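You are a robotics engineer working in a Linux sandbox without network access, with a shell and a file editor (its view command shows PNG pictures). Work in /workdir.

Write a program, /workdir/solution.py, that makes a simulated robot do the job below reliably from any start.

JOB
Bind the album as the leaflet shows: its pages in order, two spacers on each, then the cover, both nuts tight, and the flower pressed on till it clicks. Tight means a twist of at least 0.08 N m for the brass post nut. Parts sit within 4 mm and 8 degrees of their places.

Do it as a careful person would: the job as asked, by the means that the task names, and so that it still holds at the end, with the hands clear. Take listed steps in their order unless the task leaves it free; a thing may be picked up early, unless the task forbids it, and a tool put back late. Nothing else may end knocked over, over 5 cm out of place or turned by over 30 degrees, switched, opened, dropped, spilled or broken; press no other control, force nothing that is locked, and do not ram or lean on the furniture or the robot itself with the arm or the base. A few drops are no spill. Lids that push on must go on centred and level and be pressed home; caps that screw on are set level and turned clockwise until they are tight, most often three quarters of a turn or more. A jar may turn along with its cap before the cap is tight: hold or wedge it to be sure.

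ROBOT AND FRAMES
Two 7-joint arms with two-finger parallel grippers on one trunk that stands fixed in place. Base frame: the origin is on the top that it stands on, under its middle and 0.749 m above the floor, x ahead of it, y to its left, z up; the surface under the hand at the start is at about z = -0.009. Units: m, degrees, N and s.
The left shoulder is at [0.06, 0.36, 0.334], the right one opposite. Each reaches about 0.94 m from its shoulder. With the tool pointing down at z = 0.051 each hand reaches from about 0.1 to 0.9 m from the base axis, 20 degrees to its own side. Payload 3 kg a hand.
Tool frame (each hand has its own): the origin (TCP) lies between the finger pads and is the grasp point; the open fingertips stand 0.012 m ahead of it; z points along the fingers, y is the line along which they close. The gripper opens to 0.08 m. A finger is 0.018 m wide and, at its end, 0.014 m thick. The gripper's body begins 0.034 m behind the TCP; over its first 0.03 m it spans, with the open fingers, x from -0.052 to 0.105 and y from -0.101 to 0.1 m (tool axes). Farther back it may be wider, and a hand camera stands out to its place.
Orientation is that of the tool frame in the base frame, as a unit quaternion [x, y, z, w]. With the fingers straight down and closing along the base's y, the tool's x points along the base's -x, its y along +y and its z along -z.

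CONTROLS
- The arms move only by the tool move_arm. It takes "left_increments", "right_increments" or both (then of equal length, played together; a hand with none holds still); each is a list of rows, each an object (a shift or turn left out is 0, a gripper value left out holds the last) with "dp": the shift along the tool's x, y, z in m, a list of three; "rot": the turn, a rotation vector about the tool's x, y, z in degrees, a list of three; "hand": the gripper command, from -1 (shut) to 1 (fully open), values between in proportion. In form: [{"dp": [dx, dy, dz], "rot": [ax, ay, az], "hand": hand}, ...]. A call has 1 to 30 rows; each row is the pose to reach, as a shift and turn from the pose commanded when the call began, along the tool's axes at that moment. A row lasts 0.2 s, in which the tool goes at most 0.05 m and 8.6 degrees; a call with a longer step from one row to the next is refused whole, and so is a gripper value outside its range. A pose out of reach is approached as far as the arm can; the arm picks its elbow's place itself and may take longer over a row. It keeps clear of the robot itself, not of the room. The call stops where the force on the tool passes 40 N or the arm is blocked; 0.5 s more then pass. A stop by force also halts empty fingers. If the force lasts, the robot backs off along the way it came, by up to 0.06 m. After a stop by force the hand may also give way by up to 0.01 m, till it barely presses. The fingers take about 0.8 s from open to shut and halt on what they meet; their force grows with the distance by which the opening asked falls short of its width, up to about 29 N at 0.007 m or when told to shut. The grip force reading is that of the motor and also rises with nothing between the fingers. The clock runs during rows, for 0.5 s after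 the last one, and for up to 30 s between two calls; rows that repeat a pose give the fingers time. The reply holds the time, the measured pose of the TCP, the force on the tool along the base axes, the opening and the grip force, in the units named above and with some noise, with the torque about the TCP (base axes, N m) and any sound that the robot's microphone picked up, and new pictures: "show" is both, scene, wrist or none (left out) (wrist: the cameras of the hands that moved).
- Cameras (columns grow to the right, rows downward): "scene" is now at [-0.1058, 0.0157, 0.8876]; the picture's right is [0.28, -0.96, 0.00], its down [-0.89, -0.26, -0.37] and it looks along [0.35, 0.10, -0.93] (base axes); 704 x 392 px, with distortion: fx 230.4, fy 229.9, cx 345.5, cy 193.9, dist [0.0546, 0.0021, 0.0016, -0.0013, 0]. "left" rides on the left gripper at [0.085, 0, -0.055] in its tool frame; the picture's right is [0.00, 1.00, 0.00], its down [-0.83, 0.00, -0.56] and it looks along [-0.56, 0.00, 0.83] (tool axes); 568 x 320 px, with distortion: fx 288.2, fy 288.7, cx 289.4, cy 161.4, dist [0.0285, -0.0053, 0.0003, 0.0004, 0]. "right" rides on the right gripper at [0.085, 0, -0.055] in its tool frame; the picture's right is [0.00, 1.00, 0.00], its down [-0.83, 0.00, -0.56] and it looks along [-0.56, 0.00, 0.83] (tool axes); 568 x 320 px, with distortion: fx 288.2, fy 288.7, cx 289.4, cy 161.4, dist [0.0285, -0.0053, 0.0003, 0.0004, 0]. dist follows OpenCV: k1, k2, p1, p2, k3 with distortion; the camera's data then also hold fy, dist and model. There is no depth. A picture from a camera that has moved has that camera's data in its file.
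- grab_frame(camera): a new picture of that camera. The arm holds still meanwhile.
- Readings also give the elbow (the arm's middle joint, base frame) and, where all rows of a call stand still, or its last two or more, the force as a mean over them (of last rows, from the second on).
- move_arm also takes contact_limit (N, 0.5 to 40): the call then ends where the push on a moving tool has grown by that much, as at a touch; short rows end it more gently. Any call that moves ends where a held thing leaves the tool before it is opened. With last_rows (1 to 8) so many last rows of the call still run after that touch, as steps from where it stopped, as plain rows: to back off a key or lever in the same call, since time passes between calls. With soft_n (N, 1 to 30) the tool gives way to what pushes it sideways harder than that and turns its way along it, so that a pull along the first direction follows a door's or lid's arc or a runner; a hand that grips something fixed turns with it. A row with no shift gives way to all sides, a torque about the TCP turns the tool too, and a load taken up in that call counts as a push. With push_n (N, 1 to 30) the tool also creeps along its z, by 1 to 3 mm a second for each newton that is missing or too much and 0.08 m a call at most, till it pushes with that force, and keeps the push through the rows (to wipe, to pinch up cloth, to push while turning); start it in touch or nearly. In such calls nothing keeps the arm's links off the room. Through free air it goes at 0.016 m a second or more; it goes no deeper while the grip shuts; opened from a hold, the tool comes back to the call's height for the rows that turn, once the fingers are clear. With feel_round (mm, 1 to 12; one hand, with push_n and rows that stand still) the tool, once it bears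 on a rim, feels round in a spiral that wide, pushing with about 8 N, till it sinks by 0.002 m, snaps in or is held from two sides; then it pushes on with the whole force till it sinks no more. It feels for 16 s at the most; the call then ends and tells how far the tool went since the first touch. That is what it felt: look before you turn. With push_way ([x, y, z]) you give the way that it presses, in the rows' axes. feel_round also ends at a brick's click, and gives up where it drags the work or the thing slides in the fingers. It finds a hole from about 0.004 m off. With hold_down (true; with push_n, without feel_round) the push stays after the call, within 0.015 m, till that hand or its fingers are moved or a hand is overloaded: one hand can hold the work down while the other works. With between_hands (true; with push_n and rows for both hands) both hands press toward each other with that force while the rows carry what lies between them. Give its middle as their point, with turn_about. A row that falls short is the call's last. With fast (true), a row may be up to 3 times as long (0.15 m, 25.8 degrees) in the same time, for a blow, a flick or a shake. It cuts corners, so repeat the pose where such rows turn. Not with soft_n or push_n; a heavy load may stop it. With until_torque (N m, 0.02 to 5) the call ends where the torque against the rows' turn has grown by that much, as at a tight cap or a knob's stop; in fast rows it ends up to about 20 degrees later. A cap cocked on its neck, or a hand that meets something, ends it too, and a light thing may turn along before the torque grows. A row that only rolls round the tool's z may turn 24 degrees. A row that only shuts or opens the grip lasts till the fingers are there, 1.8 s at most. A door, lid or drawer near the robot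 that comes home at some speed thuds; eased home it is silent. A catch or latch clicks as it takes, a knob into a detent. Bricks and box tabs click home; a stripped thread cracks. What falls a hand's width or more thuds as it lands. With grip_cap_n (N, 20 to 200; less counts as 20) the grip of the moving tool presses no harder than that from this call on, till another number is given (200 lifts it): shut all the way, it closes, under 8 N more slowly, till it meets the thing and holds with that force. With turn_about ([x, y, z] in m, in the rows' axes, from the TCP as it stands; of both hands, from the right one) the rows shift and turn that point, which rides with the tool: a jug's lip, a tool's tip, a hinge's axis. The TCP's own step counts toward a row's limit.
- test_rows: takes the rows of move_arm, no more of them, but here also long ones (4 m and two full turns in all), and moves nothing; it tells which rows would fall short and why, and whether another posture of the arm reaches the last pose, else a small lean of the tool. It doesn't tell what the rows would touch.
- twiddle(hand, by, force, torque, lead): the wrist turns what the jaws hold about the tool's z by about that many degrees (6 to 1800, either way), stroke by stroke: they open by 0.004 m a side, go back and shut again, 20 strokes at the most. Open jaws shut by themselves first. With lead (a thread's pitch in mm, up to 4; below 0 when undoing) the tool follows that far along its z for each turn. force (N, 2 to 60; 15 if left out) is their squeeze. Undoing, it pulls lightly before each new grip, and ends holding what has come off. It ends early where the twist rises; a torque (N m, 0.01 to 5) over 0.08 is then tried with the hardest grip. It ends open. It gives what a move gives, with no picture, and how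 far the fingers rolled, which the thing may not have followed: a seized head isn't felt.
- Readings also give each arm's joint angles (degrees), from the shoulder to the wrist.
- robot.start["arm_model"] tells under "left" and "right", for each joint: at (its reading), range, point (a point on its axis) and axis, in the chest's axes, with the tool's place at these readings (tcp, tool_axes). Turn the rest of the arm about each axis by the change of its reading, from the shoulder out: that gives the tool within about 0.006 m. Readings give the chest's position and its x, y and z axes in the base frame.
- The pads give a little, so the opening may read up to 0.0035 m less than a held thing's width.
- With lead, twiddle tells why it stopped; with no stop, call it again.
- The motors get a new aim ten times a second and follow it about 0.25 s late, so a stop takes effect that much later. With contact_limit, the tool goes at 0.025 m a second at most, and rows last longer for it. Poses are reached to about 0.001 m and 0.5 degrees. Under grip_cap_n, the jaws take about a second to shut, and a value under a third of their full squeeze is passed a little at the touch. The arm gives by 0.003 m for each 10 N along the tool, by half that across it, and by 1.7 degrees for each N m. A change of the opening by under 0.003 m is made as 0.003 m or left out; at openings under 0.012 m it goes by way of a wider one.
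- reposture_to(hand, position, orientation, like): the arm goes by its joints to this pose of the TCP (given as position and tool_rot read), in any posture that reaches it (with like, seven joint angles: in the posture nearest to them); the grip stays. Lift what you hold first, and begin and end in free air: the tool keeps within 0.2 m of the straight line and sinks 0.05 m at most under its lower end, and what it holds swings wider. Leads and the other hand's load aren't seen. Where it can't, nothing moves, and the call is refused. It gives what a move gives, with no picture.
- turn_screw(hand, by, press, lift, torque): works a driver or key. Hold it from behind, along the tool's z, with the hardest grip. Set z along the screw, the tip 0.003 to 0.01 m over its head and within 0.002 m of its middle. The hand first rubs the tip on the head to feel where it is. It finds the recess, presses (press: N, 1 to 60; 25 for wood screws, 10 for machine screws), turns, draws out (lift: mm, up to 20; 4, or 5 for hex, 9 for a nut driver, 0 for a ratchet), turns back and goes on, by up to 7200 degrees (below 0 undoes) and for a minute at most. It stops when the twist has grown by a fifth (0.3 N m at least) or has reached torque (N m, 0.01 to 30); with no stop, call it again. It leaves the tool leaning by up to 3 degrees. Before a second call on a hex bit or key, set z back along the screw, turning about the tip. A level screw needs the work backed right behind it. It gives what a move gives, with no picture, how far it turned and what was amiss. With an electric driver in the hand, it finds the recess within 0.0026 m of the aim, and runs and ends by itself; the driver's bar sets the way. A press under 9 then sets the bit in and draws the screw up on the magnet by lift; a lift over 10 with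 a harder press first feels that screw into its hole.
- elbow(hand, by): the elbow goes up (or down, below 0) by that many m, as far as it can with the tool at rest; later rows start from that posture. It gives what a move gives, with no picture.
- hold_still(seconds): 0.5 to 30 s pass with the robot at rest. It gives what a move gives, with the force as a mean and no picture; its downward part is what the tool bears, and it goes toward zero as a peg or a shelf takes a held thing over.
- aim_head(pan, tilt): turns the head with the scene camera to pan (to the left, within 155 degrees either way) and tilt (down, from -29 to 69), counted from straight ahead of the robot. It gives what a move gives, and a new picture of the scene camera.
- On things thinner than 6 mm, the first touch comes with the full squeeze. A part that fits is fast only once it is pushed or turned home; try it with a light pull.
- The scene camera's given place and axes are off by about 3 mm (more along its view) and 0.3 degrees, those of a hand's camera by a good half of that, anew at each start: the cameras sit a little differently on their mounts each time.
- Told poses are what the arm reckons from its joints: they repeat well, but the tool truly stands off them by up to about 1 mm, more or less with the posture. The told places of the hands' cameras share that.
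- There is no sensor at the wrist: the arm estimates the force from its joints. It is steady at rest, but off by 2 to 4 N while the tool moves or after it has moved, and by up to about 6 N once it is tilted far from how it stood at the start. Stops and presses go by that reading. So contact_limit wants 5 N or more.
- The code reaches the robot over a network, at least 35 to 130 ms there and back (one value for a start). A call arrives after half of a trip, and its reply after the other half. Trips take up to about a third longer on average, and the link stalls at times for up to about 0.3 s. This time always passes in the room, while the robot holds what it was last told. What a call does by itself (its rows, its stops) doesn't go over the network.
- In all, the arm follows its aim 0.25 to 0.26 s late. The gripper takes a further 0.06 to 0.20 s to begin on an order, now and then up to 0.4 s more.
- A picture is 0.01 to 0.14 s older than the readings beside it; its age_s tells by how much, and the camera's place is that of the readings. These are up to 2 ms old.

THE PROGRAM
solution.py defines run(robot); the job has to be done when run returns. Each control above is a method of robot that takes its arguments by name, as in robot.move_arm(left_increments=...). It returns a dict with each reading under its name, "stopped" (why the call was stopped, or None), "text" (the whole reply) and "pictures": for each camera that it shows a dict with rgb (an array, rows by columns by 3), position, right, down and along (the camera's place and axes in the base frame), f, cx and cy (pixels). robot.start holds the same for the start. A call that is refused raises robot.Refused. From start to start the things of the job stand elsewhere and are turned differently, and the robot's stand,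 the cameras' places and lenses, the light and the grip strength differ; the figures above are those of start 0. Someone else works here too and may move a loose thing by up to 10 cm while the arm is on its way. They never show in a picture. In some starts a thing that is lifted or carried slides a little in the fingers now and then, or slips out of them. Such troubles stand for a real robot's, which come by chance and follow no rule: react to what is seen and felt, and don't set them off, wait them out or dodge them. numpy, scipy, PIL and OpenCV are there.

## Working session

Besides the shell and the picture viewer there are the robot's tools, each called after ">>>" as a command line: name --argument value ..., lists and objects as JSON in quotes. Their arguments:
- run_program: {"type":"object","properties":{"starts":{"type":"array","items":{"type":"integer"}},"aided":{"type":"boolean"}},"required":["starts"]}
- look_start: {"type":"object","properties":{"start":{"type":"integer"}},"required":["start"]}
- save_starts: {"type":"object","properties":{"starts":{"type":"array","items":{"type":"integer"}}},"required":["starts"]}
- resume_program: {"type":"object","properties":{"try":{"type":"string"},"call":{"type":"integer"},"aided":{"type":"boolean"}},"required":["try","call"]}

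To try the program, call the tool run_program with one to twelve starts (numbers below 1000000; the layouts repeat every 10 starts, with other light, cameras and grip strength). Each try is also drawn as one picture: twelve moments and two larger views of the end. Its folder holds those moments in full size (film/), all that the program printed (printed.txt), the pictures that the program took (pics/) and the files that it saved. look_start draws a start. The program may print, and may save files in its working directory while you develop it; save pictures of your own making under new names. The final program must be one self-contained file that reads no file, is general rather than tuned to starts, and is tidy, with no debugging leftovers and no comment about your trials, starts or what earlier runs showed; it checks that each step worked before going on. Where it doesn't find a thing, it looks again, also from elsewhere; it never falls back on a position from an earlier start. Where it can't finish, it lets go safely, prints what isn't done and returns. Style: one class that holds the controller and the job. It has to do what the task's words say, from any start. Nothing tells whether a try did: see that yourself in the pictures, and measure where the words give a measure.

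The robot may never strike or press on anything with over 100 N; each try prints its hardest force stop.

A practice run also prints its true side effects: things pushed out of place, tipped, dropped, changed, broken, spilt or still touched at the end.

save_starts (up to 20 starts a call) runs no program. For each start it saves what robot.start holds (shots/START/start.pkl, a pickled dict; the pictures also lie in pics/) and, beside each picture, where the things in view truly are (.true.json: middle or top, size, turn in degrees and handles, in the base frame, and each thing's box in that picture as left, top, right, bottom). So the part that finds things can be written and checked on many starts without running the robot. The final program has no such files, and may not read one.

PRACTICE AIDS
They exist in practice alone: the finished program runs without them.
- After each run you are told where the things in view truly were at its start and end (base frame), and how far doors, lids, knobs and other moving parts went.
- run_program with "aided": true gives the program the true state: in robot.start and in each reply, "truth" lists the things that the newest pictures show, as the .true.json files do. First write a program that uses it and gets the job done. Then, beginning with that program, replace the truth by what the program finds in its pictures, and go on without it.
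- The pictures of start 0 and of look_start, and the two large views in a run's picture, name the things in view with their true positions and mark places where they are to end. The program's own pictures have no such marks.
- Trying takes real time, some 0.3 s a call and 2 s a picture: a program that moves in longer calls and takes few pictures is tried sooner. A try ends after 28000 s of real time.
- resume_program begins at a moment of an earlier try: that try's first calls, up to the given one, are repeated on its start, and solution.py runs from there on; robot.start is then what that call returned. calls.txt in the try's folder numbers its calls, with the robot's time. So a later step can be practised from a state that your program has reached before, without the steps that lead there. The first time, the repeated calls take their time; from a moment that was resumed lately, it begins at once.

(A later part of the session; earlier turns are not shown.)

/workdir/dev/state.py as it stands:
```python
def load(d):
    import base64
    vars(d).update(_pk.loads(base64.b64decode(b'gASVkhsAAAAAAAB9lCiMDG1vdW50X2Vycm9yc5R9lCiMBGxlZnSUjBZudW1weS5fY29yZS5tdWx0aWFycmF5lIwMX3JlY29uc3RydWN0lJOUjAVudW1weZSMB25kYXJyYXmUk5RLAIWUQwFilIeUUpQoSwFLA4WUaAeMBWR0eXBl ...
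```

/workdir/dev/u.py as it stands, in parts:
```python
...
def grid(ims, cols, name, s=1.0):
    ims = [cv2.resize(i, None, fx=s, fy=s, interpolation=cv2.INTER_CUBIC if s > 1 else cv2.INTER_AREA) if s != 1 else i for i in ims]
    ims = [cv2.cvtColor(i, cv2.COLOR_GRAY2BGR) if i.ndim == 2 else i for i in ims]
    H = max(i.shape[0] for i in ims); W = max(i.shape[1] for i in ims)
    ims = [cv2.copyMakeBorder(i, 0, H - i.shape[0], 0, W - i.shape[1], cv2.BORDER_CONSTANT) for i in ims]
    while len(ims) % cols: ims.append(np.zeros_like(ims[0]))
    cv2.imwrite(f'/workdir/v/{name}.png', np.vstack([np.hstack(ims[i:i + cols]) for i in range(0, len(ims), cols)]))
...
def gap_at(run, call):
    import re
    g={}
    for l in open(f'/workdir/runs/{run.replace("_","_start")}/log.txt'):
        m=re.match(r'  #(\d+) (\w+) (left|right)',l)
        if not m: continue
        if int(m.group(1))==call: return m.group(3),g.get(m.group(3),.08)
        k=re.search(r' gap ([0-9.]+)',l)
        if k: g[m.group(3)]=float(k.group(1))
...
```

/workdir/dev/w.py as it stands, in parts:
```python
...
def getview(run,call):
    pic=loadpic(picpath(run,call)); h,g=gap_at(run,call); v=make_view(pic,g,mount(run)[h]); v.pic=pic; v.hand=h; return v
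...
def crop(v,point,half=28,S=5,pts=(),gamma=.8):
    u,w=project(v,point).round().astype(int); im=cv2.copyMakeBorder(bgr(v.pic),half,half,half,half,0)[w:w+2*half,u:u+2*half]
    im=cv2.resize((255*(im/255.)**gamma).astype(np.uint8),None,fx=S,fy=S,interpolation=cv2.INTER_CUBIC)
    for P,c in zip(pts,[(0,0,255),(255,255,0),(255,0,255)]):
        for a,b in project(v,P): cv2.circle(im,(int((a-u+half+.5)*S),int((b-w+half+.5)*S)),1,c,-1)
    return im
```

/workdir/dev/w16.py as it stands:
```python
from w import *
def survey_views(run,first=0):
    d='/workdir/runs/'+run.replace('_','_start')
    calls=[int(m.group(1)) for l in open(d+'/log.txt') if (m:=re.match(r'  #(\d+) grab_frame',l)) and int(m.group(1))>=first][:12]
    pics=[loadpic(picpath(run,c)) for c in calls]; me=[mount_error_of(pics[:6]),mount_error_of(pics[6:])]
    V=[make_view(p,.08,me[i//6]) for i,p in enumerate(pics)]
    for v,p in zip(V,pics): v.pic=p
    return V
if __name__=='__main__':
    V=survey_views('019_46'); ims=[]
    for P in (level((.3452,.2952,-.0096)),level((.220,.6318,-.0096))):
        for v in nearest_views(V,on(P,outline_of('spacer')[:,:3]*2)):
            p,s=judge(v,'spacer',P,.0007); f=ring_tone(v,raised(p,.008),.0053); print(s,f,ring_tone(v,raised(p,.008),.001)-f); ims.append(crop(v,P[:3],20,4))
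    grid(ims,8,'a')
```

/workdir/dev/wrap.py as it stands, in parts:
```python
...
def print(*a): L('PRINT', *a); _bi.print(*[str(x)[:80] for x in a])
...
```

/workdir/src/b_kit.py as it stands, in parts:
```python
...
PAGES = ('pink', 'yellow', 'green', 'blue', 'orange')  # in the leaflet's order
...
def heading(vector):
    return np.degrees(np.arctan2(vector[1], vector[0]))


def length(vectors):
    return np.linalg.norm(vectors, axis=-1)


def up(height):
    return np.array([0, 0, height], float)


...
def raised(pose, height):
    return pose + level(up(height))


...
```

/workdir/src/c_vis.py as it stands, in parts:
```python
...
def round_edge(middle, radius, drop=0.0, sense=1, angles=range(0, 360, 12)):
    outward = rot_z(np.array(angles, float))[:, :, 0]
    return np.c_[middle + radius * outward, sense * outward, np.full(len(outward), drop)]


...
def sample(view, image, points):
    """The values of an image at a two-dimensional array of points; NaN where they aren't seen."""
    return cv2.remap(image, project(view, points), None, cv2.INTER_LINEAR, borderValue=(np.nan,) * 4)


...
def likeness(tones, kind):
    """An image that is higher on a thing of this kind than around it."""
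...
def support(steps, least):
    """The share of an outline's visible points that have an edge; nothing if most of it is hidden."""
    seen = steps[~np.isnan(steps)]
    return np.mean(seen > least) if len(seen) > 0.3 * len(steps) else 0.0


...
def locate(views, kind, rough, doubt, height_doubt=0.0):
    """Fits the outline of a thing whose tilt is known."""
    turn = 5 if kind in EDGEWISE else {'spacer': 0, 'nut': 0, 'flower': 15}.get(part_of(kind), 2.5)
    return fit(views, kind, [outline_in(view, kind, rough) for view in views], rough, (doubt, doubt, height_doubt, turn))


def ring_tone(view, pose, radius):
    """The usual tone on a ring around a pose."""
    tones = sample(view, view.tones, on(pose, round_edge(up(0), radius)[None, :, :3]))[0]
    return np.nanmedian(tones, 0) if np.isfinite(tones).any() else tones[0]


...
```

```bash
cd /workdir; cat dev/w.py; cat dev/wrap.py; cat lg; cat dev/w20.py; ls runs | tail -30 | tr '\n' ' '; cp -r src src_v5
```

```text
import sys,time,glob,re,pickle
exec(''.join(open(f).read() for f in sorted(glob.glob('/workdir/src/[a-f]_*.py'))))
from u import picpath,gap_at,state,loadpic,bgr,grid
np.set_printoptions(suppress=True,linewidth=220,precision=3,legacy='1.25')
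def mm(p): return np.r_[np.asarray(p[:3]) * 1000, p[3:]].round(2)
def mount(run):
    l=[l for l in open(f'/workdir/runs/{run.replace("_","_start")}/log.txt') if l.startswith('SURVEY cpu')][0]
    return {k:v/1000 for k,v in eval(l[l.index('{'):],{'array':np.array}).items()}
def getview(run,call):
    pic=loadpic(picpath(run,call)); h,g=gap_at(run,call); v=make_view(pic,g,mount(run)[h]); v.pic=pic; v.hand=h; return v
def logged(run,what):
    out=[];n=0
    for l in open(f'/workdir/runs/{run.replace("_","_start")}/log.txt'):
        if m:=re.match(r'  #(\d+)',l): n=int(m.group(1))
        if l.startswith('   fit '+what):
            p=np.array(re.search(r'\[(.*?)\]',l).group(1).split(),float); p[:3]/=1000; p=np.pad(p,(0,6-len(p))); out.append((n,p))
    return out
def crop(v,point,half=28,S=5,pts=(),gamma=.8):
    u,w=project(v,point).round().astype(int); im=cv2.copyMakeBorder(bgr(v.pic),half,half,half,half,0)[w:w+2*half,u:u+2*half]
    im=cv2.resize((255*(im/255.)**gamma).astype(np.uint8),None,fx=S,fy=S,interpolation=cv2.INTER_CUBIC)
    for P,c in zip(pts,[(0,0,255),(255,255,0),(255,0,255)]):
        for a,b in project(v,P): cv2.circle(im,(int((a-u+half+.5)*S),int((b-w+half+.5)*S)),1,c,-1)
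    return im


# ======================= dev only
import time as _time, traceback as _tb, pickle as _pk, builtins as _bi
_log = open('log.txt', 'w')
np.set_printoptions(suppress=True, linewidth=220, precision=4, legacy='1.25')
def L(*a): _bi.print(*a, file=_log, flush=True)
def print(*a): L('PRINT', *a); _bi.print(*[str(x)[:80] for x in a])
def mm(p): return np.r_[np.asarray(p[:3]) * 1000, p[3:]].round(2)
_fit, _judge = fit, judge
_verbose = [False]
def fit(views, kind, outline, pose, spread):
    p, s = _fit(views, kind, outline, pose, spread)
    if _verbose[0]: L('   fit', kind, mm(p), 'd', mm(p - pose), 'sup %.2f/%.2f vis %.2f med %.2f' % (support(s, .1), support(s, .4), np.isfinite(s).mean(), np.nanmedian(s) if np.isfinite(s).any() else 0))
    return p, s
def judge(*a, **k):
    r = _judge(*a, **k)
    if _verbose[0]: L('   judge', a[1], '%.2f' % r[1])
    return r
class Spy:
    def __init__(s, robot): s.r = robot; s.n = 0; s.start = robot.start; s.Refused = robot.Refused
    def __getattr__(s, name):
        def call(**k):
            s.n += 1
            h = k.get('hand') or k.get('camera') or ('left' if 'left_increments' in k else 'right')
            try: r = getattr(s.r, name)(**k)
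            except s.Refused as e: L(f'  #{s.n} REFUSED', name, h, np.round(k.get('like', [])), np.round(k.get('position', []), 3), e); raise
            if name in ('grab_frame', 'test_rows'): L(f'  #{s.n}', name, h); return r
            ex = {a: b for a, b in k.items() if a not in ('hand', 'position', 'orientation', 'like') and 'increments' not in a}
            rows = k.get(h + '_increments')
            if rows: ex['n'] = len(rows); ex.update({a: (np.array(b) * (1000 if a == 'dp' else 1)).round(1).tolist() for a, b in rows[-1].items()})
            other = [l for l in r['text'].split('\n') if not l.startswith(('stops so far', 'time', 'left_', 'right_', 'chest', 'head', 'left joints', 'right joints'))]
            L(f'  #{s.n}', name, h, ex, 't', r['time'], (np.array(r[h + '_position']) * 1000).round(1), 'F', r[h + '_force'], 'T', r[h + '_wrist_torque'][2], 'gap', r[h + '_finger_gap'], 'q', np.round(r[h + '_joint angles']).astype(int), ('TEXT ' + ' | '.join(other)) if other else '', ('STOP ' + r['stopped']) if r['stopped'] else '')
            return r
        return call
class Dev(AlbumBinder):
    def survey(s):
        _verbose[0] = False; L('SURVEY begins'); s.t0 = _time.process_time(); AlbumBinder.survey(s)
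        _verbose[0] = True
        L('SURVEY cpu %.1f' % (_time.process_time() - s.t0), 'table', s.table, 'board', mm(s.board), {h: mm(e) for h, e in s.mount_errors.items()})
        for t in s.things: L('    thing', t.kind, mm(t.pose), '%.2f' % t.score)
    def save(s):
        _pk.dump({k: v for k, v in vars(s).items() if k not in ('robot', 'reading', 'first_look')}, open(f'state_{s.robot.n}.pkl', 'wb'))
def _trace(name):
    f = getattr(Dev, name)
    def g(s, *a, **k):
        def show(x):
            if hasattr(x, 'joints'): return f'{x.hold.hand} {x.hold.kind} turn {x.hold.turn} lean {x.hold.lean} {mm(x.pose)} cost {x.cost:.2f}'
            return mm(x) if isinstance(x, np.ndarray) else x if isinstance(x, (str, float, int)) else ''
        L(name.upper(), *[show(x) for x in a], f'[call {s.robot.n} t {s.reading["time"]} cpu {_time.process_time():.0f}]')
        if name == 'add': s.save()
        r = f(s, *a, **k)
        if isinstance(r, (float, bool, np.bool_)) or name == 'find_seated' and r is None: L('  ', name, '->', r)
        return r
    setattr(Dev, name, g)
for _n in dir(Dev):
    if _n in ('add', 'pick', 'set_down', 'set_on', 'find_seated', 'examine', 'measure_board', 'let_go', 'tighten_nut', 'press_flower', 'tip_over', 'depth_below', 'feel_for_spacer'): _trace(_n)
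def run(robot):
    d = Dev(Spy(robot))
    try:
        if 'experiment' in globals(): _verbose[0] = True; experiment(d)
        else: d.bind()
    except Exception: L(_tb.format_exc()); _bi.print(_tb.format_exc()[-300:])
    L('END', d.reading['time'], _time.process_time())
#!/bin/bash
# lg run fromcall tocall
awk -v a=$2 -v b=$3 '/^  #/{n=substr($1,2)+0} n>=a&&n<=b' /workdir/runs/${1/_/_start}/log.txt | sed "s/'//g; s/move_arm //; s/contact_limit/cl/; s/reposture_to/rep/; s/TEXT stopped.*STOP/STOP/; s/, rot: \[-\?0\.[0-9], -\?0\.[0-9], -\?0\.[0-9]\]//; s/  */ /g; s/(.... \?. \?hand): //" | cut -c1-${W:-200}
# offline listing of small parts for a survey: RUN:CALL[:setbacks]
from w16 import *
class R:
    class Refused(Exception): pass
    start={}
def binder(run,call):
    d=AlbumBinder(R)
    try: vars(d).update(state(run,call))
    except ValueError: vars(d).update(state('022_'+run.split('_')[1],0))
    if run[:3] in ('024','025') and call>200: d.done=max(d.done,1)
    d.pile=max([BOARD_FACE]+[p[2]+SIZE[k][2] for _,k,p in d.steps[:d.done] if k in SHEETS])
    from w19 import things
    d.first_look=SimpleNamespace(views=survey_views(run,0),places=[p for k,p in things(run) if k in SMALL_PARTS],sheets={k:p for k,p in things(run) if k in SHEETS}) if call else None
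    return d
if __name__=='__main__':
  for a in sys.argv[1:]:
    run,call=a.split(':')[:2]; call=int(call); d=binder(run,call); d.setbacks=1; V=survey_views(run,call); d.things=[]; t=time.time()
    d.list_sheets(V); k=d.appraise; allf=[]
    def ap(*a):
        r=k(*a); allf.append(SimpleNamespace(kind=r[0],pose=r[1],score=r[2])); return r
    d.appraise=ap
    d.list_small_parts(V)
    show=lambda t:f"{t.kind}({t.pose[0]*1000:.0f},{t.pose[1]*1000:.0f},{(t.pose[2]-d.table)*1000:.0f}){t.score:.2f}"
    print(a,'cpu %.0f'%(time.time()-t),'cands',len(allf),'missing',[d.missing(p) for p in SMALL_PARTS],'LISTED',*[show(t) for t in d.things if t.kind not in SHEETS and (t.score<.97 or t.kind not in SMALL_PARTS or t.pose[2]>d.table+.002)],
      '| REST',*[show(t) for t in sorted(allf,key=lambda t:-t.score) if .6<t.score<=1 and not any(length((t.pose-x.pose)[:2])==0 for x in d.things)][:4],flush=True)
022_start56 022_start57 022_start58 022_start59 022_start64 022_start66 023_start56 023_start57 024_start50 024_start51 024_start53 024_start58 025_start51 025_start52 025_start54 025_start55 025_start58 025_start59 026_start60 026_start61 026_start62 026_start63 026_start65 026_start67 026_start68 026_start69 026_start74 026_start76 026_start78 026_start86 
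```

```bash
cd /workdir; grep -n "find_seated" runs/026_65/log.txt | head -30; ls runs/026_65 | head -20
```

```text
grep: runs/026_65/log.txt: No such file or directory
ls: cannot access 'runs/026_65': No such file or directory
```

```bash
cd /workdir; grep -n -A6 "FIND_SEATED" runs/026_start65/log.txt | sed -n 1,24p | cut -c1-220; grep -n "^ADD" runs/026_start65/log.txt | head -4; cat dev/u.py | head -40
```

```text
133:FIND_SEATED left pink turn 0 lean 0 [347.6  -46.14   7.75 -90.56   0.     0.  ] cost 0.00 0 [call 84 t 173.1 cpu 83]
134-  #85 reposture_to left {} t 174.0 [347.1 -89.9 113.5] F [0.4, 1.5, -0.2] T -0.07 gap 0.0344 q [ 54  18   4 131  -2  30 -32]  
135-  #86 move_arm left {'n': 2, 'dp': [0.0, -50.0, 0.0], 'rot': [0.0, 0.0, 0.0]} t 174.9 [297.8 -89.5 113.2] F [0.5, 0.2, 0.1] T -0.09 gap 0.0344 q [ 57  15   5 136  -3  28 -26]  
136-  #87 grab_frame left
137-  #88 move_arm left {'n': 2, 'dp': [0.2, 49.3, -0.2], 'rot': [0.1, 0.1, -0.0]} t 176.1 [347.5 -90.2 113.6] F [0.6, -0.4, -1.4] T -0.02 gap 0.0344 q [ 56  18   2 131  -1  31 -33]  
138-  #89 grab_frame left
139-   fit pink [348.39 -44.75  10.48 -90.47   0.     0.  ] d [0.79 1.39 2.73 0.09 0.   0.  ] sup 1.00/1.00 vis 0.62 med 0.77
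--
194:FIND_SEATED left spacer turn 0 lean 0 [373.85   5.73  10.3  114.72   0.     0.  ] cost 0.00 0 [call 119 t 213.9 cpu 85]
195-  #120 reposture_to left {} t 215.0 [374.    5.7 113.7] F [-1.7, 1.4, 0.1] T 0.0 gap 0.0259 q [  50   11   -1  143    0   26 -197]  
196-  #121 grab_frame left
197-ADD spacer [-52.  -26.   11.2] [call 121 t 215.0 cpu 85]
198-PICK left spacer turn 0 lean 0 [ 210.97 -108.78   -0.9   105.      0.      0.  ] cost 0.00 [call 121 t 215.0 cpu 90]
199-  #122 reposture_to left {} t 222.1 [ 210.5 -108.8  113.8] F [1.1, 1.6, 0.2] T -0.12 gap 0.0259 q [  69   13    3  139   -2   28 -181]  
200-  #123 move_arm left {'n': 1, 'hand': -0.4} t 222.9 [ 211.  -108.4  113.8] F [1.3, 1.3, 0.2] T -0.13 gap 0.0259 q [  69   13    3  139   -2   28 -182]  
--
239:FIND_SEATED left spacer turn 0 lean 0 [321.85   5.98  10.35 -65.28   0.     0.  ] cost 0.00 0 [call 145 t 250.6 cpu 91]
240-  #146 grab_frame left
241-ADD yellow [ 0.   0.  19.2] [call 146 t 250.6 cpu 91]
242-MEASURE_BOARD left [call 146 t 250.6 cpu 91]
243-  #147 reposture_to left {} t 252.2 [347.5 -28.9 114. ] F [-1.9, 0.0, 0.2] T -0.12 gap 0.0255 q [ 48  12   5 140  -2  28 -36]  
244-  #148 move_arm left {'n': 2, 'dp': [0.0, -50.0, 0.0], 'rot': [0.0, 0.0, 0.0]} t 253.2 [297.6 -28.3 114. ] F [1.3, 0.5, -0.2] T -0.06 gap 0.0255 q [ 51   9   7 146  -3  25 -30]  
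245-  #149 grab_frame left
--
85:ADD pink [0. 0. 9.] [call 55 t 123.7 cpu 82]
140:ADD spacer [-52.   26.   11.2] [call 89 t 176.1 cpu 83]
197:ADD spacer [-52.  -26.   11.2] [call 121 t 215.0 cpu 85]
241:ADD yellow [ 0.   0.  19.2] [call 146 t 250.6 cpu 91]
import pickle, numpy as np, cv2, json, glob
def ld(run, n):
    return pickle.load(open(glob.glob(f'/workdir/runs/{run}*/{n}.pkl')[0], 'rb'))
def bgr(p): return np.ascontiguousarray(p['rgb'][..., ::-1])
def grid(ims, cols, name, s=1.0):
    ims = [cv2.resize(i, None, fx=s, fy=s, interpolation=cv2.INTER_CUBIC if s > 1 else cv2.INTER_AREA) if s != 1 else i for i in ims]
    ims = [cv2.cvtColor(i, cv2.COLOR_GRAY2BGR) if i.ndim == 2 else i for i in ims]
    H = max(i.shape[0] for i in ims); W = max(i.shape[1] for i in ims)
    ims = [cv2.copyMakeBorder(i, 0, H - i.shape[0], 0, W - i.shape[1], cv2.BORDER_CONSTANT) for i in ims]
    while len(ims) % cols: ims.append(np.zeros_like(ims[0]))
    cv2.imwrite(f'/workdir/v/{name}.png', np.vstack([np.hstack(ims[i:i + cols]) for i in range(0, len(ims), cols)]))
def proj(p, X):
    X = np.asarray(X, float) - p['position']
    z = X @ p['along']; x = X @ p['right'] / z; y = X @ p['down'] / z
    k1, k2, p1, p2, k3 = p['dist']; r2 = x * x + y * y
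    g = 1 + k1 * r2 + k2 * r2 ** 2 + k3 * r2 ** 3
    return np.stack([p['f'] * (x * g + 2 * p1 * x * y + p2 * (r2 + 2 * x * x)) + p['cx'], p['fy'] * (y * g + p1 * (r2 + 2 * y * y) + 2 * p2 * x * y) + p['cy']], -1)
def ray(p, uv):
    K = np.array([[p['f'], 0, p['cx']], [0, p['fy'], p['cy']], [0, 0, 1]])
    q = cv2.undistortPoints(np.array(uv, float).reshape(-1, 1, 2), K, np.array(p['dist'], float)).reshape(-1, 2)
    return q[:, :1] * p['right'] + q[:, 1:] * p['down'] + p['along']
def onz(p, uv, z):
    d = ray(p, uv); return p['position'] + d * ((z - p['position'][2]) / d[:, 2:])
def ortho(p, c, yaw, w, h, res):
    a = np.radians(yaw); ex = np.array([np.cos(a), np.sin(a), 0]); ey = np.array([-np.sin(a), np.cos(a), 0])
    u = np.arange(-w / 2, w / 2 + 1e-9, res); v = -np.arange(-h / 2, h / 2 + 1e-9, res)
    X = np.array(c) + u[None, :, None] * ex + v[:, None, None] * ey
    m = proj(p, X).astype(np.float32)
    return cv2.remap(bgr(p), m[..., 0], m[..., 1], cv2.INTER_CUBIC)
def loadpic(path):
    d = json.load(open(path[:-4] + '.json'))
    d = {k: (np.array(v) if isinstance(v, list) else v) for k, v in d.items()}
    d['rgb'] = cv2.imread(path)[..., ::-1].copy()
    return d
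def picpath(run, call):
    import os,re
    d=f'/workdir/runs/{run.replace("_","_start")}'
    calls=[int(m.group(1)) for l in open(d+'/log.txt') if (m:=re.match(r'  #(\d+) grab_frame',l))]
    fs=sorted([f for f in glob.glob(d+'/pics/*.png') if 'scene' not in f and not os.path.basename(f).startswith('000')],key=lambda f:int(os.path.basename(f).split('_')[0]))
    return fs[len(fs)-len(calls)+calls.index(call)]
```

```bash
cd /workdir/dev; cat > w40.py <<'E'
# dataset for the seated-spacer test: positives (find_seated view), negatives (aim_at's last view of the same post)
from w import *
import os
data=[]
for d in sorted(glob.glob('/workdir/runs/02[26]_start*')):
    run=os.path.basename(d).replace('start','')
    lines=open(d+'/log.txt').read().split('\n'); n=0; last_grab=None; neg=None; seat=None; done=-1
    for l in lines:
        if m:=re.match(r'  #(\d+) (\w+)',l):
            n=int(m.group(1))
            if m.group(2)=='grab_frame':
                last_grab=n
                if seat is not None: data.append((run,n,neg,seat,layer,post)); seat=None; neg=None
        if l.startswith('ADD spacer'):
            p=np.array(re.search(r'\[(.*?)\]',l).group(1).split(),float); layer=int(round((p[2]-11.2)/10.2)); post=int(p[1]<0); neg=None
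        if l.startswith('SET_ON') and neg is None: neg=last_grab
        if l.startswith('FIND_SEATED') and ' spacer ' in l:
            seat=np.array(re.search(r'\[(.*?)\]',l).group(1).split(),float); seat[:3]/=1000
pickle.dump(data,open('seated.pkl','wb')); print(len(data))
ims=[]
for run,n,neg,seat,layer,post in data:
    if layer==4 and run in('026_65','026_76','026_60','022_50','022_53') and neg and len(ims)<20:
        for c in (n,neg):
            v=getview(run,c); im=crop(v,seat[:3],40,3); cv2.putText(im,f'{run} {c}',(2,12),0,.4,(255,255,255)); ims.append(im)
grid(ims,6,'a')
E
OMP_NUM_THREADS=1 python3 w40.py
```

```text
230
```

View /workdir/v/a.png

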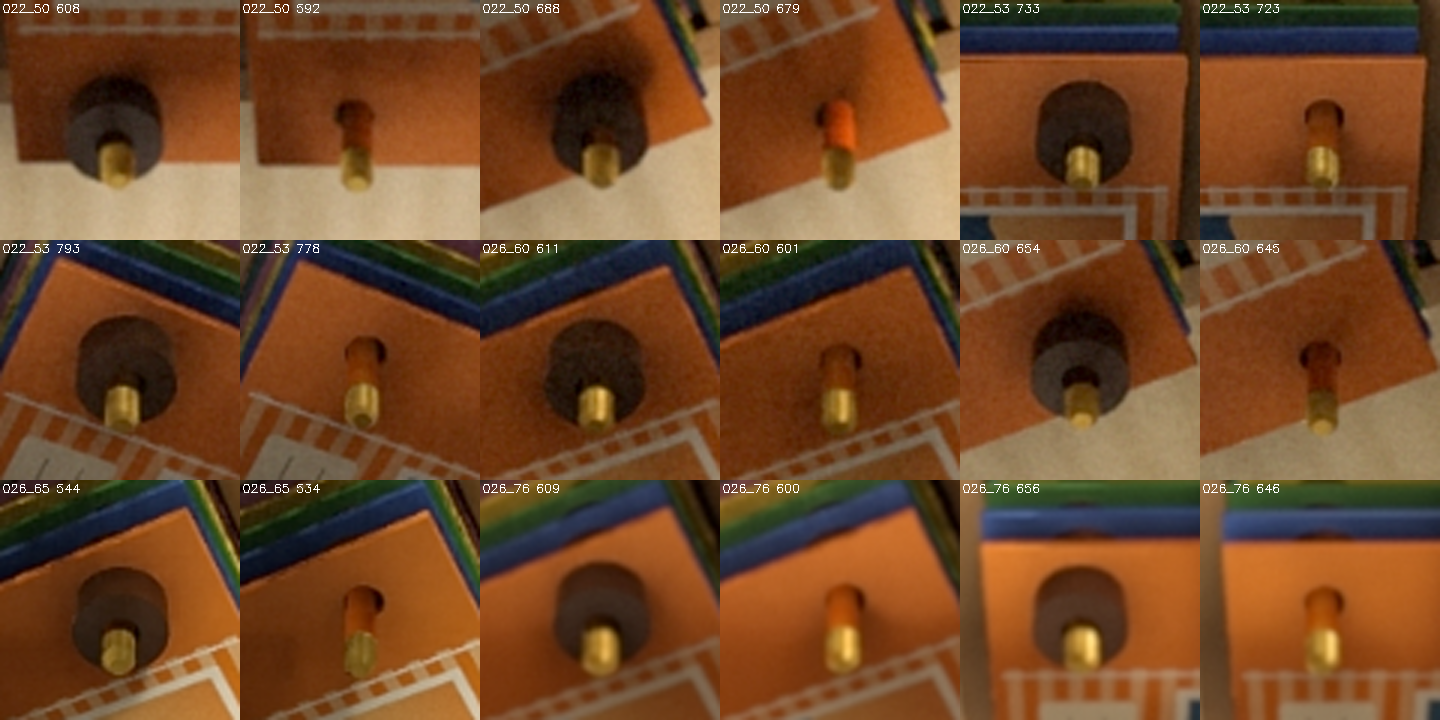

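```bash
cd /workdir/dev; cat > w41.py <<'E'
from w import *
data=pickle.load(open('seated.pkl','rb'))
def measures(v,seat,layer):
    page=PAGES[layer]; img=likeness(v.tones,page)
    b=heading(v.position-seat[:3])
    top=sample(v,img,seat[:3]+round_edge(up(0.008),0.0055,angles=b+np.arange(-90,91,15))[None,:,:3])[0]
    ref=sample(v,img,seat[:3]+round_edge(up(0),0.012)[None,:,:3])[0]
    pose,steps=locate([v],'spacer',seat,0.001)
    return np.nanmedian(top),np.nanpercentile(ref,75),np.nanmedian(top)/np.nanpercentile(ref,75),support(steps,0.15),np.nanmedian(steps)
R={}
for run,n,neg,seat,layer,post in data:
    R.setdefault((layer,1),[]).append((measures(getview(run,n),seat,layer),run,n))
    if neg: R.setdefault((layer,0),[]).append((measures(getview(run,neg),seat,layer),run,neg))
for k in sorted(R):
    M=np.array([r[0] for r in R[k]])
    print(PAGES[k[0]],'pos' if k[1] else 'neg',len(M),*[np.percentile(M[:,i],[0,10,50,90,100]).round(2) for i in (0,1,2,3)])
    print('     worst',[(r[1],r[2],round(float(r[0][2]),2)) for r in sorted(R[k],key=lambda r:r[0][2]*(-1 if k[1] else 1))[:3]])
E
OMP_NUM_THREADS=1 python3 w41.py
```

```text
pink neg 46 [0.81 0.86 0.96 1.   1.  ] [0.82 0.87 0.98 1.   1.  ] [0.9  0.94 1.   1.   1.03] [0.27 0.35 0.5  0.6  0.63]
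     worst [('026_62', 103, 0.9), ('026_65', 105, 0.92), ('022_54', 86, 0.93)]
pink pos 47 [0.   0.   0.12 0.28 0.88] [0.84 0.89 1.   1.   1.  ] [0.   0.   0.12 0.28 0.89] [0.53 0.77 0.83 0.91 0.97]
     worst [('022_58', 82, 0.89), ('026_74', 210, 0.32), ('026_61', 96, 0.31)]
yellow neg 46 [0.52 0.75 0.87 1.   1.  ] [0.7  0.84 0.96 1.   1.  ] [0.75 0.86 0.91 1.   1.01] [0.03 0.17 0.37 0.53 0.63]
     worst [('022_52', 205, 0.75), ('022_50', 265, 0.78), ('026_65', 227, 0.81)]
yellow pos 47 [0.   0.   0.   0.   0.99] [0.67 0.79 0.92 1.   1.  ] [0.   0.   0.   0.   0.99] [0.5  0.87 0.9  0.97 1.  ]
     worst [('026_68', 192, 0.99), ('026_78', 333, 0.01), ('022_50', 247, 0.0)]
green neg 46 [0.69 0.87 1.   1.   1.  ] [0.84 0.97 1.   1.   1.  ] [0.71 0.91 1.   1.   1.  ] [0.13 0.22 0.37 0.47 0.7 ]
     worst [('022_50', 326, 0.71), ('022_52', 292, 0.83), ('022_52', 318, 0.88)]
green pos 46 [0. 0. 0. 0. 0.] [0.83 0.95 1.   1.   1.  ] [0. 0. 0. 0. 0.] [0.87 0.9  0.93 0.97 1.  ]
     worst [('022_50', 336, 0.0), ('022_50', 361, 0.0), ('022_51', 386, 0.0)]
blue neg 46 [0.65 0.81 0.92 0.99 1.  ] [0.8  0.86 0.95 1.   1.  ] [0.76 0.91 0.96 1.   1.  ] [0.17 0.28 0.43 0.52 0.63]
     worst [('022_52', 415, 0.76), ('022_52', 447, 0.8), ('026_74', 533, 0.83)]
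blue pos 46 [0. 0. 0. 0. 0.] [0.78 0.84 0.94 1.   1.  ] [0. 0. 0. 0. 0.] [0.93 0.97 1.   1.   1.  ]
     worst [('022_50', 451, 0.0), ('022_50', 500, 0.0), ('022_51', 581, 0.0)]
orange neg 41 [0.95 0.99 1.   1.   1.  ] [0.98 1.   1.   1.   1.  ] [0.97 0.99 1.   1.   1.01] [0.   0.23 0.4  0.53 0.6 ]
     worst [('026_69', 573, 0.97), ('022_56', 585, 0.97), ('022_55', 634, 0.98)]
orange pos 44 [0.   0.01 0.21 0.44 1.  ] [0.95 0.99 1.   1.   1.  ] [0.   0.01 0.21 0.44 1.  ] [0.   0.8  0.87 0.9  0.93]
     worst [('026_74', 636, 1.0), ('026_67', 576, 0.61), ('026_67', 623, 0.61)]
```

```bash
cd /workdir/dev; cat > w41.py <<'E'
from w import *
data=pickle.load(open('seated.pkl','rb'))
def measures(v,seat,layer):
    page=PAGES[layer]; img=likeness(v.tones,page)
    b=heading(v.position-seat[:3])+np.arange(-90,91,15)
    P=seat[:3]+np.stack([round_edge(up(0.008),0.0055,angles=b),round_edge(up(0),0.0105,angles=b)])[...,:3]
    top,ref=np.nanmedian(sample(v,v.tones,P),1)
    t2,r2=np.nanmedian(sample(v,img,P),1)
    pose,steps=locate([v],'spacer',seat,0.001)
    t3=likeness(ring_tone(v,raised(seat,0.004),0.0055),page)
    return length(top-ref),length((top-ref)[1:]),support(steps,0.15)-t2,support(steps,0.3),support(steps,0.3)-t3
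R={}
for run,n,neg,seat,layer,post in data:
    R.setdefault((layer,int((run,n) not in [('022_58',82),('026_68',192),('026_74',636)])),[]).append((measures(getview(run,n),seat,layer),run,n))
    if neg: R.setdefault((layer,0),[]).append((measures(getview(run,neg),seat,layer),run,neg))
for k in sorted(R):
    M=np.array([r[0] for r in R[k]])
    print(PAGES[k[0]],'pos' if k[1] else 'neg',len(M),*[np.percentile(M[:,i],[0,5,50] if k[1] else [50,95,100]).round(2) for i in range(5)])
E
OMP_NUM_THREADS=1 python3 w41.py
```

```text
pink neg 47 [0.12 0.48 0.61] [0.04 0.11 0.14] [-0.43 -0.3  -0.26] [0.47 0.57 0.6 ] [-0.5  -0.32 -0.27]
pink pos 46 [0.66 0.71 0.96] [0.31 0.34 0.38] [0.49 0.55 0.75] [0.77 0.77 0.83] [0.48 0.52 0.69]
yellow neg 47 [0.22 0.59 0.65] [0.04 0.1  0.1 ] [-0.52 -0.15 -0.1 ] [0.27 0.43 0.47] [-0.65 -0.32 -0.21]
yellow pos 46 [0.78 0.83 1.09] [0.5  0.55 0.66] [0.83 0.84 0.9 ] [0.83 0.83 0.9 ] [0.83 0.83 0.9 ]
green neg 46 [0.18 0.48 0.53] [0.05 0.13 0.18] [-0.61 -0.32 -0.18] [0.2  0.49 0.57] [-0.77 -0.42 -0.34]
green pos 46 [0.94 1.04 1.28] [0.92 1.03 1.23] [0.87 0.9  0.93] [0.87 0.87 0.9 ] [0.87 0.87 0.9 ]
blue neg 46 [0.17 0.54 0.59] [0.03 0.17 0.2 ] [-0.47 -0.23 -0.21] [0.37 0.43 0.53] [-0.53 -0.3  -0.19]
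blue pos 46 [0.89 0.92 1.2 ] [0.85 0.89 1.14] [0.93 0.93 1.  ] [0.87 0.91 0.98] [0.87 0.91 0.98]
orange neg 42 [0.27 0.51 0.61] [0.09 0.16 0.21] [-0.6  -0.44 -0.4 ] [0.23 0.4  0.43] [-0.76 -0.6  -0.54]
orange pos 43 [0.64 0.71 0.92] [0.29 0.44 0.6 ] [0.23 0.39 0.67] [0.73 0.77 0.87] [0.21 0.27 0.59]
```

```bash
cd /workdir; grep -n "PRINT\|^PICK.*nut" runs/026_start78/log.txt | cut -c1-160; W=230 ./lg 026_78 795 816
```

```text
76:PRINT Trouble with the pink page: the pink is no longer where it was
161:PRINT Trouble with the pink page: the pink slipped out of the fingers
333:PRINT Trouble with the near spacer on the pink page: the spacer slipped out of the fingers
1281:PICK right nut turn 0 lean 56 [ 156.84 -400.75   -7.    330.      0.      0.  ] cost 0.93 [call 798 t 1190.6 cpu 410]
1298:PRINT Trouble with the far nut: the nut slipped out of the fingers
1336:PICK right nut turn 0 lean 56 [ 165.05 -392.64   -7.    330.      0.      0.  ] cost 0.91 [call 844 t 1254.1 cpu 428]
1359:PICK right nut turn 0 lean 0 [ 400.   -451.95   -7.    420.      0.      0.  ] cost 0.00 [call 862 t 1297.3 cpu 430]
1420:PRINT Trouble with the near nut: no nut is within reach
1457:PRINT Trouble with the near nut: no nut is within reach
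1492:PRINT Trouble with the near nut: no nut is within reach
1535:PRINT Trouble with the near nut: no nut is within reach
1579:PRINT Trouble with the near nut: no nut is within reach
1621:PRINT Trouble with the near nut: no nut is within reach
1664:PRINT Trouble with the near nut: no nut is within reach
1706:PRINT Trouble with the near nut: no nut is within reach
1707:PRINT Not done: the near nut, the flower
 #795 left {n: 2, dp: [-0.0, 50.0, 0.0]} t 1189.3 [ 412.5 -165.7 108.1] F [-1.4, -0.9, -0.6] T 0.29 gap 0.0283 q [ 56 32 0 110 0 38 -32] 
 #796 grab_frame left
 #797 left {n: 3, dp: [0.2, -50.1, -0.1]} t 1190.6 [ 362.6 -167.5 108.3] F [-1.1, -1.0, -1.1] T 0.21 gap 0.0283 q [ 59 28 1 116 -1 35 -27] 
 #798 grab_frame left
 fit cover [ 341.88 -151.81 52.19 -87.56 0. 0. ] d [ 0.16 0.15 -0.81 0.66 0. 0. ] sup 0.94/0.92 vis 0.67 med 0.63
ADD nut [-52. 26. 63.] [call 798 t 1190.6 cpu 408]
PICK right nut turn 0 lean 56 [ 156.84 -400.75 -7. 330. 0. 0. ] cost 0.93 [call 798 t 1190.6 cpu 410]
 #799 rep left {} t 1197.2 [483.2 513.3 339.9] F [-0.6, -0.8, -0.5] T 0.04 gap 0.0283 q [-20 -17 0 136 0 61 0] 
 #800 rep left {} t 1199.0 [239.9 671.5 379.4] F [-1.5, -1.3, -1.8] T 0.22 gap 0.0283 q [-58 -36 -2 146 -1 70 1] 
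 #801 rep right {} t 1201.1 [ 246.3 -452.3 107.7] F [-2.3, -0.4, 0.9] T 0.02 gap 0.0282 q [-31 9 3 152 1 75 1] 
 #802 right {n: 1, hand: -0.2} t 1202.4 [ 246.1 -452.3 107.6] F [-2.2, -0.7, 1.1] T 0.01 gap 0.0322 q [-31 9 3 153 2 75 1] 
 #803 grab_frame right
 fit nut [ 156.4 -400. -7. 330. 0. 0. ] d [-0.44 0.75 -0. 0. 0. 0. ] sup 1.00/1.00 vis 1.00 med 0.89
 #804 right {n: 5, dp: [0.1, 0.2, 118.9]} t 1204.1 [ 164.1 -404.8 44.2] F [-2.2, -0.1, 0.1] T 0.07 gap 0.0322 q [-26 15 -1 166 4 55 0] TEXT right hand out of reach, approached as far as the arm can: row 5 (row 5: the arm would mee
 #805 grab_frame right
 fit nut [ 157.49 -401.27 -7. 330. 0. 0. ] d [ 1.09 -1.27 0. 0. 0. 0. ] sup 1.00/1.00 vis 1.00 med 0.83
 #806 right {cl: 9, n: 8, dp: [-23.0, -0.2, 18.8]} t 1205.5 [ 164.4 -405.1 38.7] F [-0.9, -0.7, 0.4] T 0.03 gap 0.0322 q [-26 16 -1 166 4 54 0] TEXT right hand out of reach, approached as far as the arm can: row 3 (row 3: the arm 
 #807 right {n: 1, dp: [-1.2, 0.0, -1.7]} t 1206.2 [ 166.1 -406.3 38.9] F [-2.3, -0.6, 0.0] T -0.1 gap 0.0322 q [-26 16 -1 166 4 54 0] 
 #808 right {cl: 9, n: 7, dp: [-20.1, 0.2, 13.6]} t 1208.2 [ 165.8 -405.5 14.9] F [-1.5, 0.0, -0.3] T 0.2 gap 0.0322 q [-25 22 -1 164 4 50 -1] 
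 #809 right {cl: 7, n: 13, dp: [-6.9, -0.4, 10.0]} t 1210.2 [ 164.4 -404.6 10.6] F [-1.3, 0.9, 0.0] T 0.2 gap 0.0322 q [-25 23 -1 164 4 49 -1] STOP stopped in row 7 the force on the tool changed by as much as was asked; the comman
 #810 right {n: 1, dp: [2.4, -0.6, 1.6]} t 1211.0 [ 162.1 -404.7 11.8] F [-2.0, 0.3, -1.0] T 0.02 gap 0.0322 q [-26 23 -1 164 4 49 -1] 
 #811 right {n: 1, hand: -1.0} t 1212.2 [ 162.1 -404.7 11.7] F [-2.2, 0.2, -0.8] T 0.02 gap 0.0203 q [-26 23 -1 164 4 49 -1] 
 #812 right {n: 3, dp: [24.9, 0.2, -16.8]} t 1213.5 [ 161.8 -404.6 30.5] F [-1.8, -0.1, -0.6] T -0.1 gap 0.0 q [-26 19 -1 165 4 52 -1] TEXT right hand out of reach, approached as far as the arm can: row 3 (row 3: the arm would mee
PRINT Trouble with the far nut: the nut slipped out of the fingers
 #813 right {n: 4, dp: [24.9, 0.0, -16.7]} t 1214.3 [ 161.8 -404.6 30.4] F [-1.8, -0.1, -0.7] T -0.09 gap 0.0 q [-26 19 -1 165 4 52 -1] TEXT right hand out of reach, approached as far as the arm can: row 1 (row 1: the arm would me
 #814 right {n: 6, dp: [25.1, 0.0, -102.2]} t 1216.1 [ 223.1 -440.3 108.5] F [-1.7, 0.3, -1.8] T -0.04 gap 0.0 q [-26 6 -2 157 2 73 0] 
ADD nut [-52. 26. 63.] [call 814 t 1216.1 cpu 410]
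SURVEY begins
 #815 rep right {} t 1218.4 [ 239.8 -671.8 380.1] F [-1.1, 0.2, 0.0] T 0.0 gap 0.0 q [-58 -36 -2 145 -1 70 1] 
 #816 left {n: 1, hand: 1.0} t 1219.8 [239.9 671.5 379.3] F [-1.2, -1.4, -1.6] T 0.2 gap 0.08 q [-58 -36 -2 146 -1 70 1] 
```

```bash
cd /workdir; grep -h "^PICK.*lean \(46\|52\|56\)" runs/02[26]_start*/log.txt -H | sed 's/runs.//; s/.log.txt:PICK//; s/  */ /g; s/\[call/c/; s/ t .*//' | cut -c1-130
```

```text
022_start50 left blue turn 240 lean 46 [ 44.11 532.99 -3.7 -38.71 0. 0. ] cost 0.47 c 361
022_start51 right spacer turn 0 lean 46 [ 491.67 -332.62 -7.5 285. 0. 0. ] cost 2.09 c 660
022_start52 left spacer turn 0 lean 52 [ 70.2 -13.71 -0.8 345. 0. 0. ] cost 3.43 c 577
022_start53 left spacer turn 0 lean 46 [149.47 253.39 -2.55 315. 0. 0. ] cost 0.39 c 466
022_start53 right flower turn 0 lean 52 [ 149.46 -251.06 -8.7 47.75 0. 0. ] cost 0.52 c 925
022_start54 left spacer turn 0 lean 56 [326.19 336.43 -4.31 75. 0. 0. ] cost 3.20 c 133
022_start54 left yellow turn 216 lean 52 [ 202.02 419.01 -4.32 -132.55 0. 0. ] cost 0.84 c 237
022_start55 right spacer turn 0 lean 52 [ 167.6 -406.14 -4.8 330. 0. 0. ] cost 0.76 c 649
022_start56 left yellow turn 216 lean 52 [ 193.19 456. -6.16 -106.62 0. 0. ] cost 0.49 c 171
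022_start56 left spacer turn 0 lean 56 [136.75 280.11 -6.11 315. 0. 0. ] cost 0.73 c 595
022_start57 left yellow turn 216 lean 46 [ 240.25 324.41 -8.9 -169.51 0. 0. ] cost 0.50 c 123
022_start58 left orange turn 180 lean 46 [279.4 287.12 -9.85 153.05 0. 0. ] cost 0.31 c 538
022_start64 left spacer turn 0 lean 52 [324.34 334.25 -7.4 90. 0. 0. ] cost 3.74 c 158
022_start64 left yellow turn 216 lean 52 [ 200.55 416.97 -7.38 -132.75 0. 0. ] cost 0.93 c 208
022_start64 left yellow turn 216 lean 52 [ 209.31 424.29 -7.39 -120.52 0. 0. ] cost 0.53 c 259
022_start66 left yellow turn 288 lean 52 [ 195.16 455.05 -7.44 -106.7 0. 0. ] cost 2.66 c 37
022_start66 left yellow turn 216 lean 52 [ 183.79 465.24 -8.01 -101.2 0. 0. ] cost 0.53 c 271
026_start60 left blue turn 240 lean 46 [ 43.53 535.08 -3.15 -38.94 0. 0. ] cost 0.62 c 359
026_start61 right spacer turn 0 lean 46 [ 492.13 -331.44 -3.5 285. 0. 0. ] cost 2.17 c 663
026_start62 left spacer turn 0 lean 56 [ 72.29 -13.88 -4.6 345. 0. 0. ] cost 2.80 c 587
026_start62 left spacer turn 0 lean 52 [ 72.18 -14.25 -4.6 345. 0. 0. ] cost 3.31 c 629
026_start62 right spacer turn 0 lean 52 [ 72.48 -14.68 -4.59 0. 0. 0. ] cost 3.56 c 753
026_start62 left spacer turn 0 lean 56 [ 72.9 -14.64 -4.59 345. 0. 0. ] cost 2.71 c 801
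026_start62 right spacer turn 0 lean 52 [ 72.71 -14.03 -4.59 0. 0. 0. ] cost 3.53 c 850
026_start63 left spacer turn 0 lean 46 [147.34 254.47 -5.3 345. 0. 0. ] cost 0.65 c 450
026_start65 right spacer turn 0 lean 52 [ 168.53 -406.01 -1. 345. 0. 0. ] cost 0.79 c 578
026_start67 left yellow turn 216 lean 52 [ 239.19 325.82 -3.6 -169.61 0. 0. ] cost 0.48 c 122
026_start74 left spacer turn 0 lean 56 [323.97 334.93 -1.86 75. 0. 0. ] cost 3.40 c 134
026_start74 left yellow turn 216 lean 52 [ 200.43 417.82 -1.8 -132.49 0. 0. ] cost 0.90 c 210
026_start74 left yellow turn 216 lean 52 [ 209.25 429.5 -1.8 -112.9 0. 0. ] cost 0.57 c 260
026_start76 left yellow turn 216 lean 52 [ 195.19 453.63 -4.52 -106.7 0. 0. ] cost 0.54 c 193
026_start76 left spacer turn 0 lean 56 [136.13 277.38 -4.4 315. 0. 0. ] cost 0.72 c 609
026_start76 left edgewise spacer turn 0 lean 56 [ -8.11 453.48 -4.4 89.16 0. 0. ] cost 0.95 c 843
026_start78 right nut turn 0 lean 56 [ 156.84 -400.75 -7. 330. 0. 0. ] cost 0.93 c 798
026_start78 right nut turn 0 lean 56 [ 165.05 -392.64 -7. 330. 0. 0. ] cost 0.91 c 844
```

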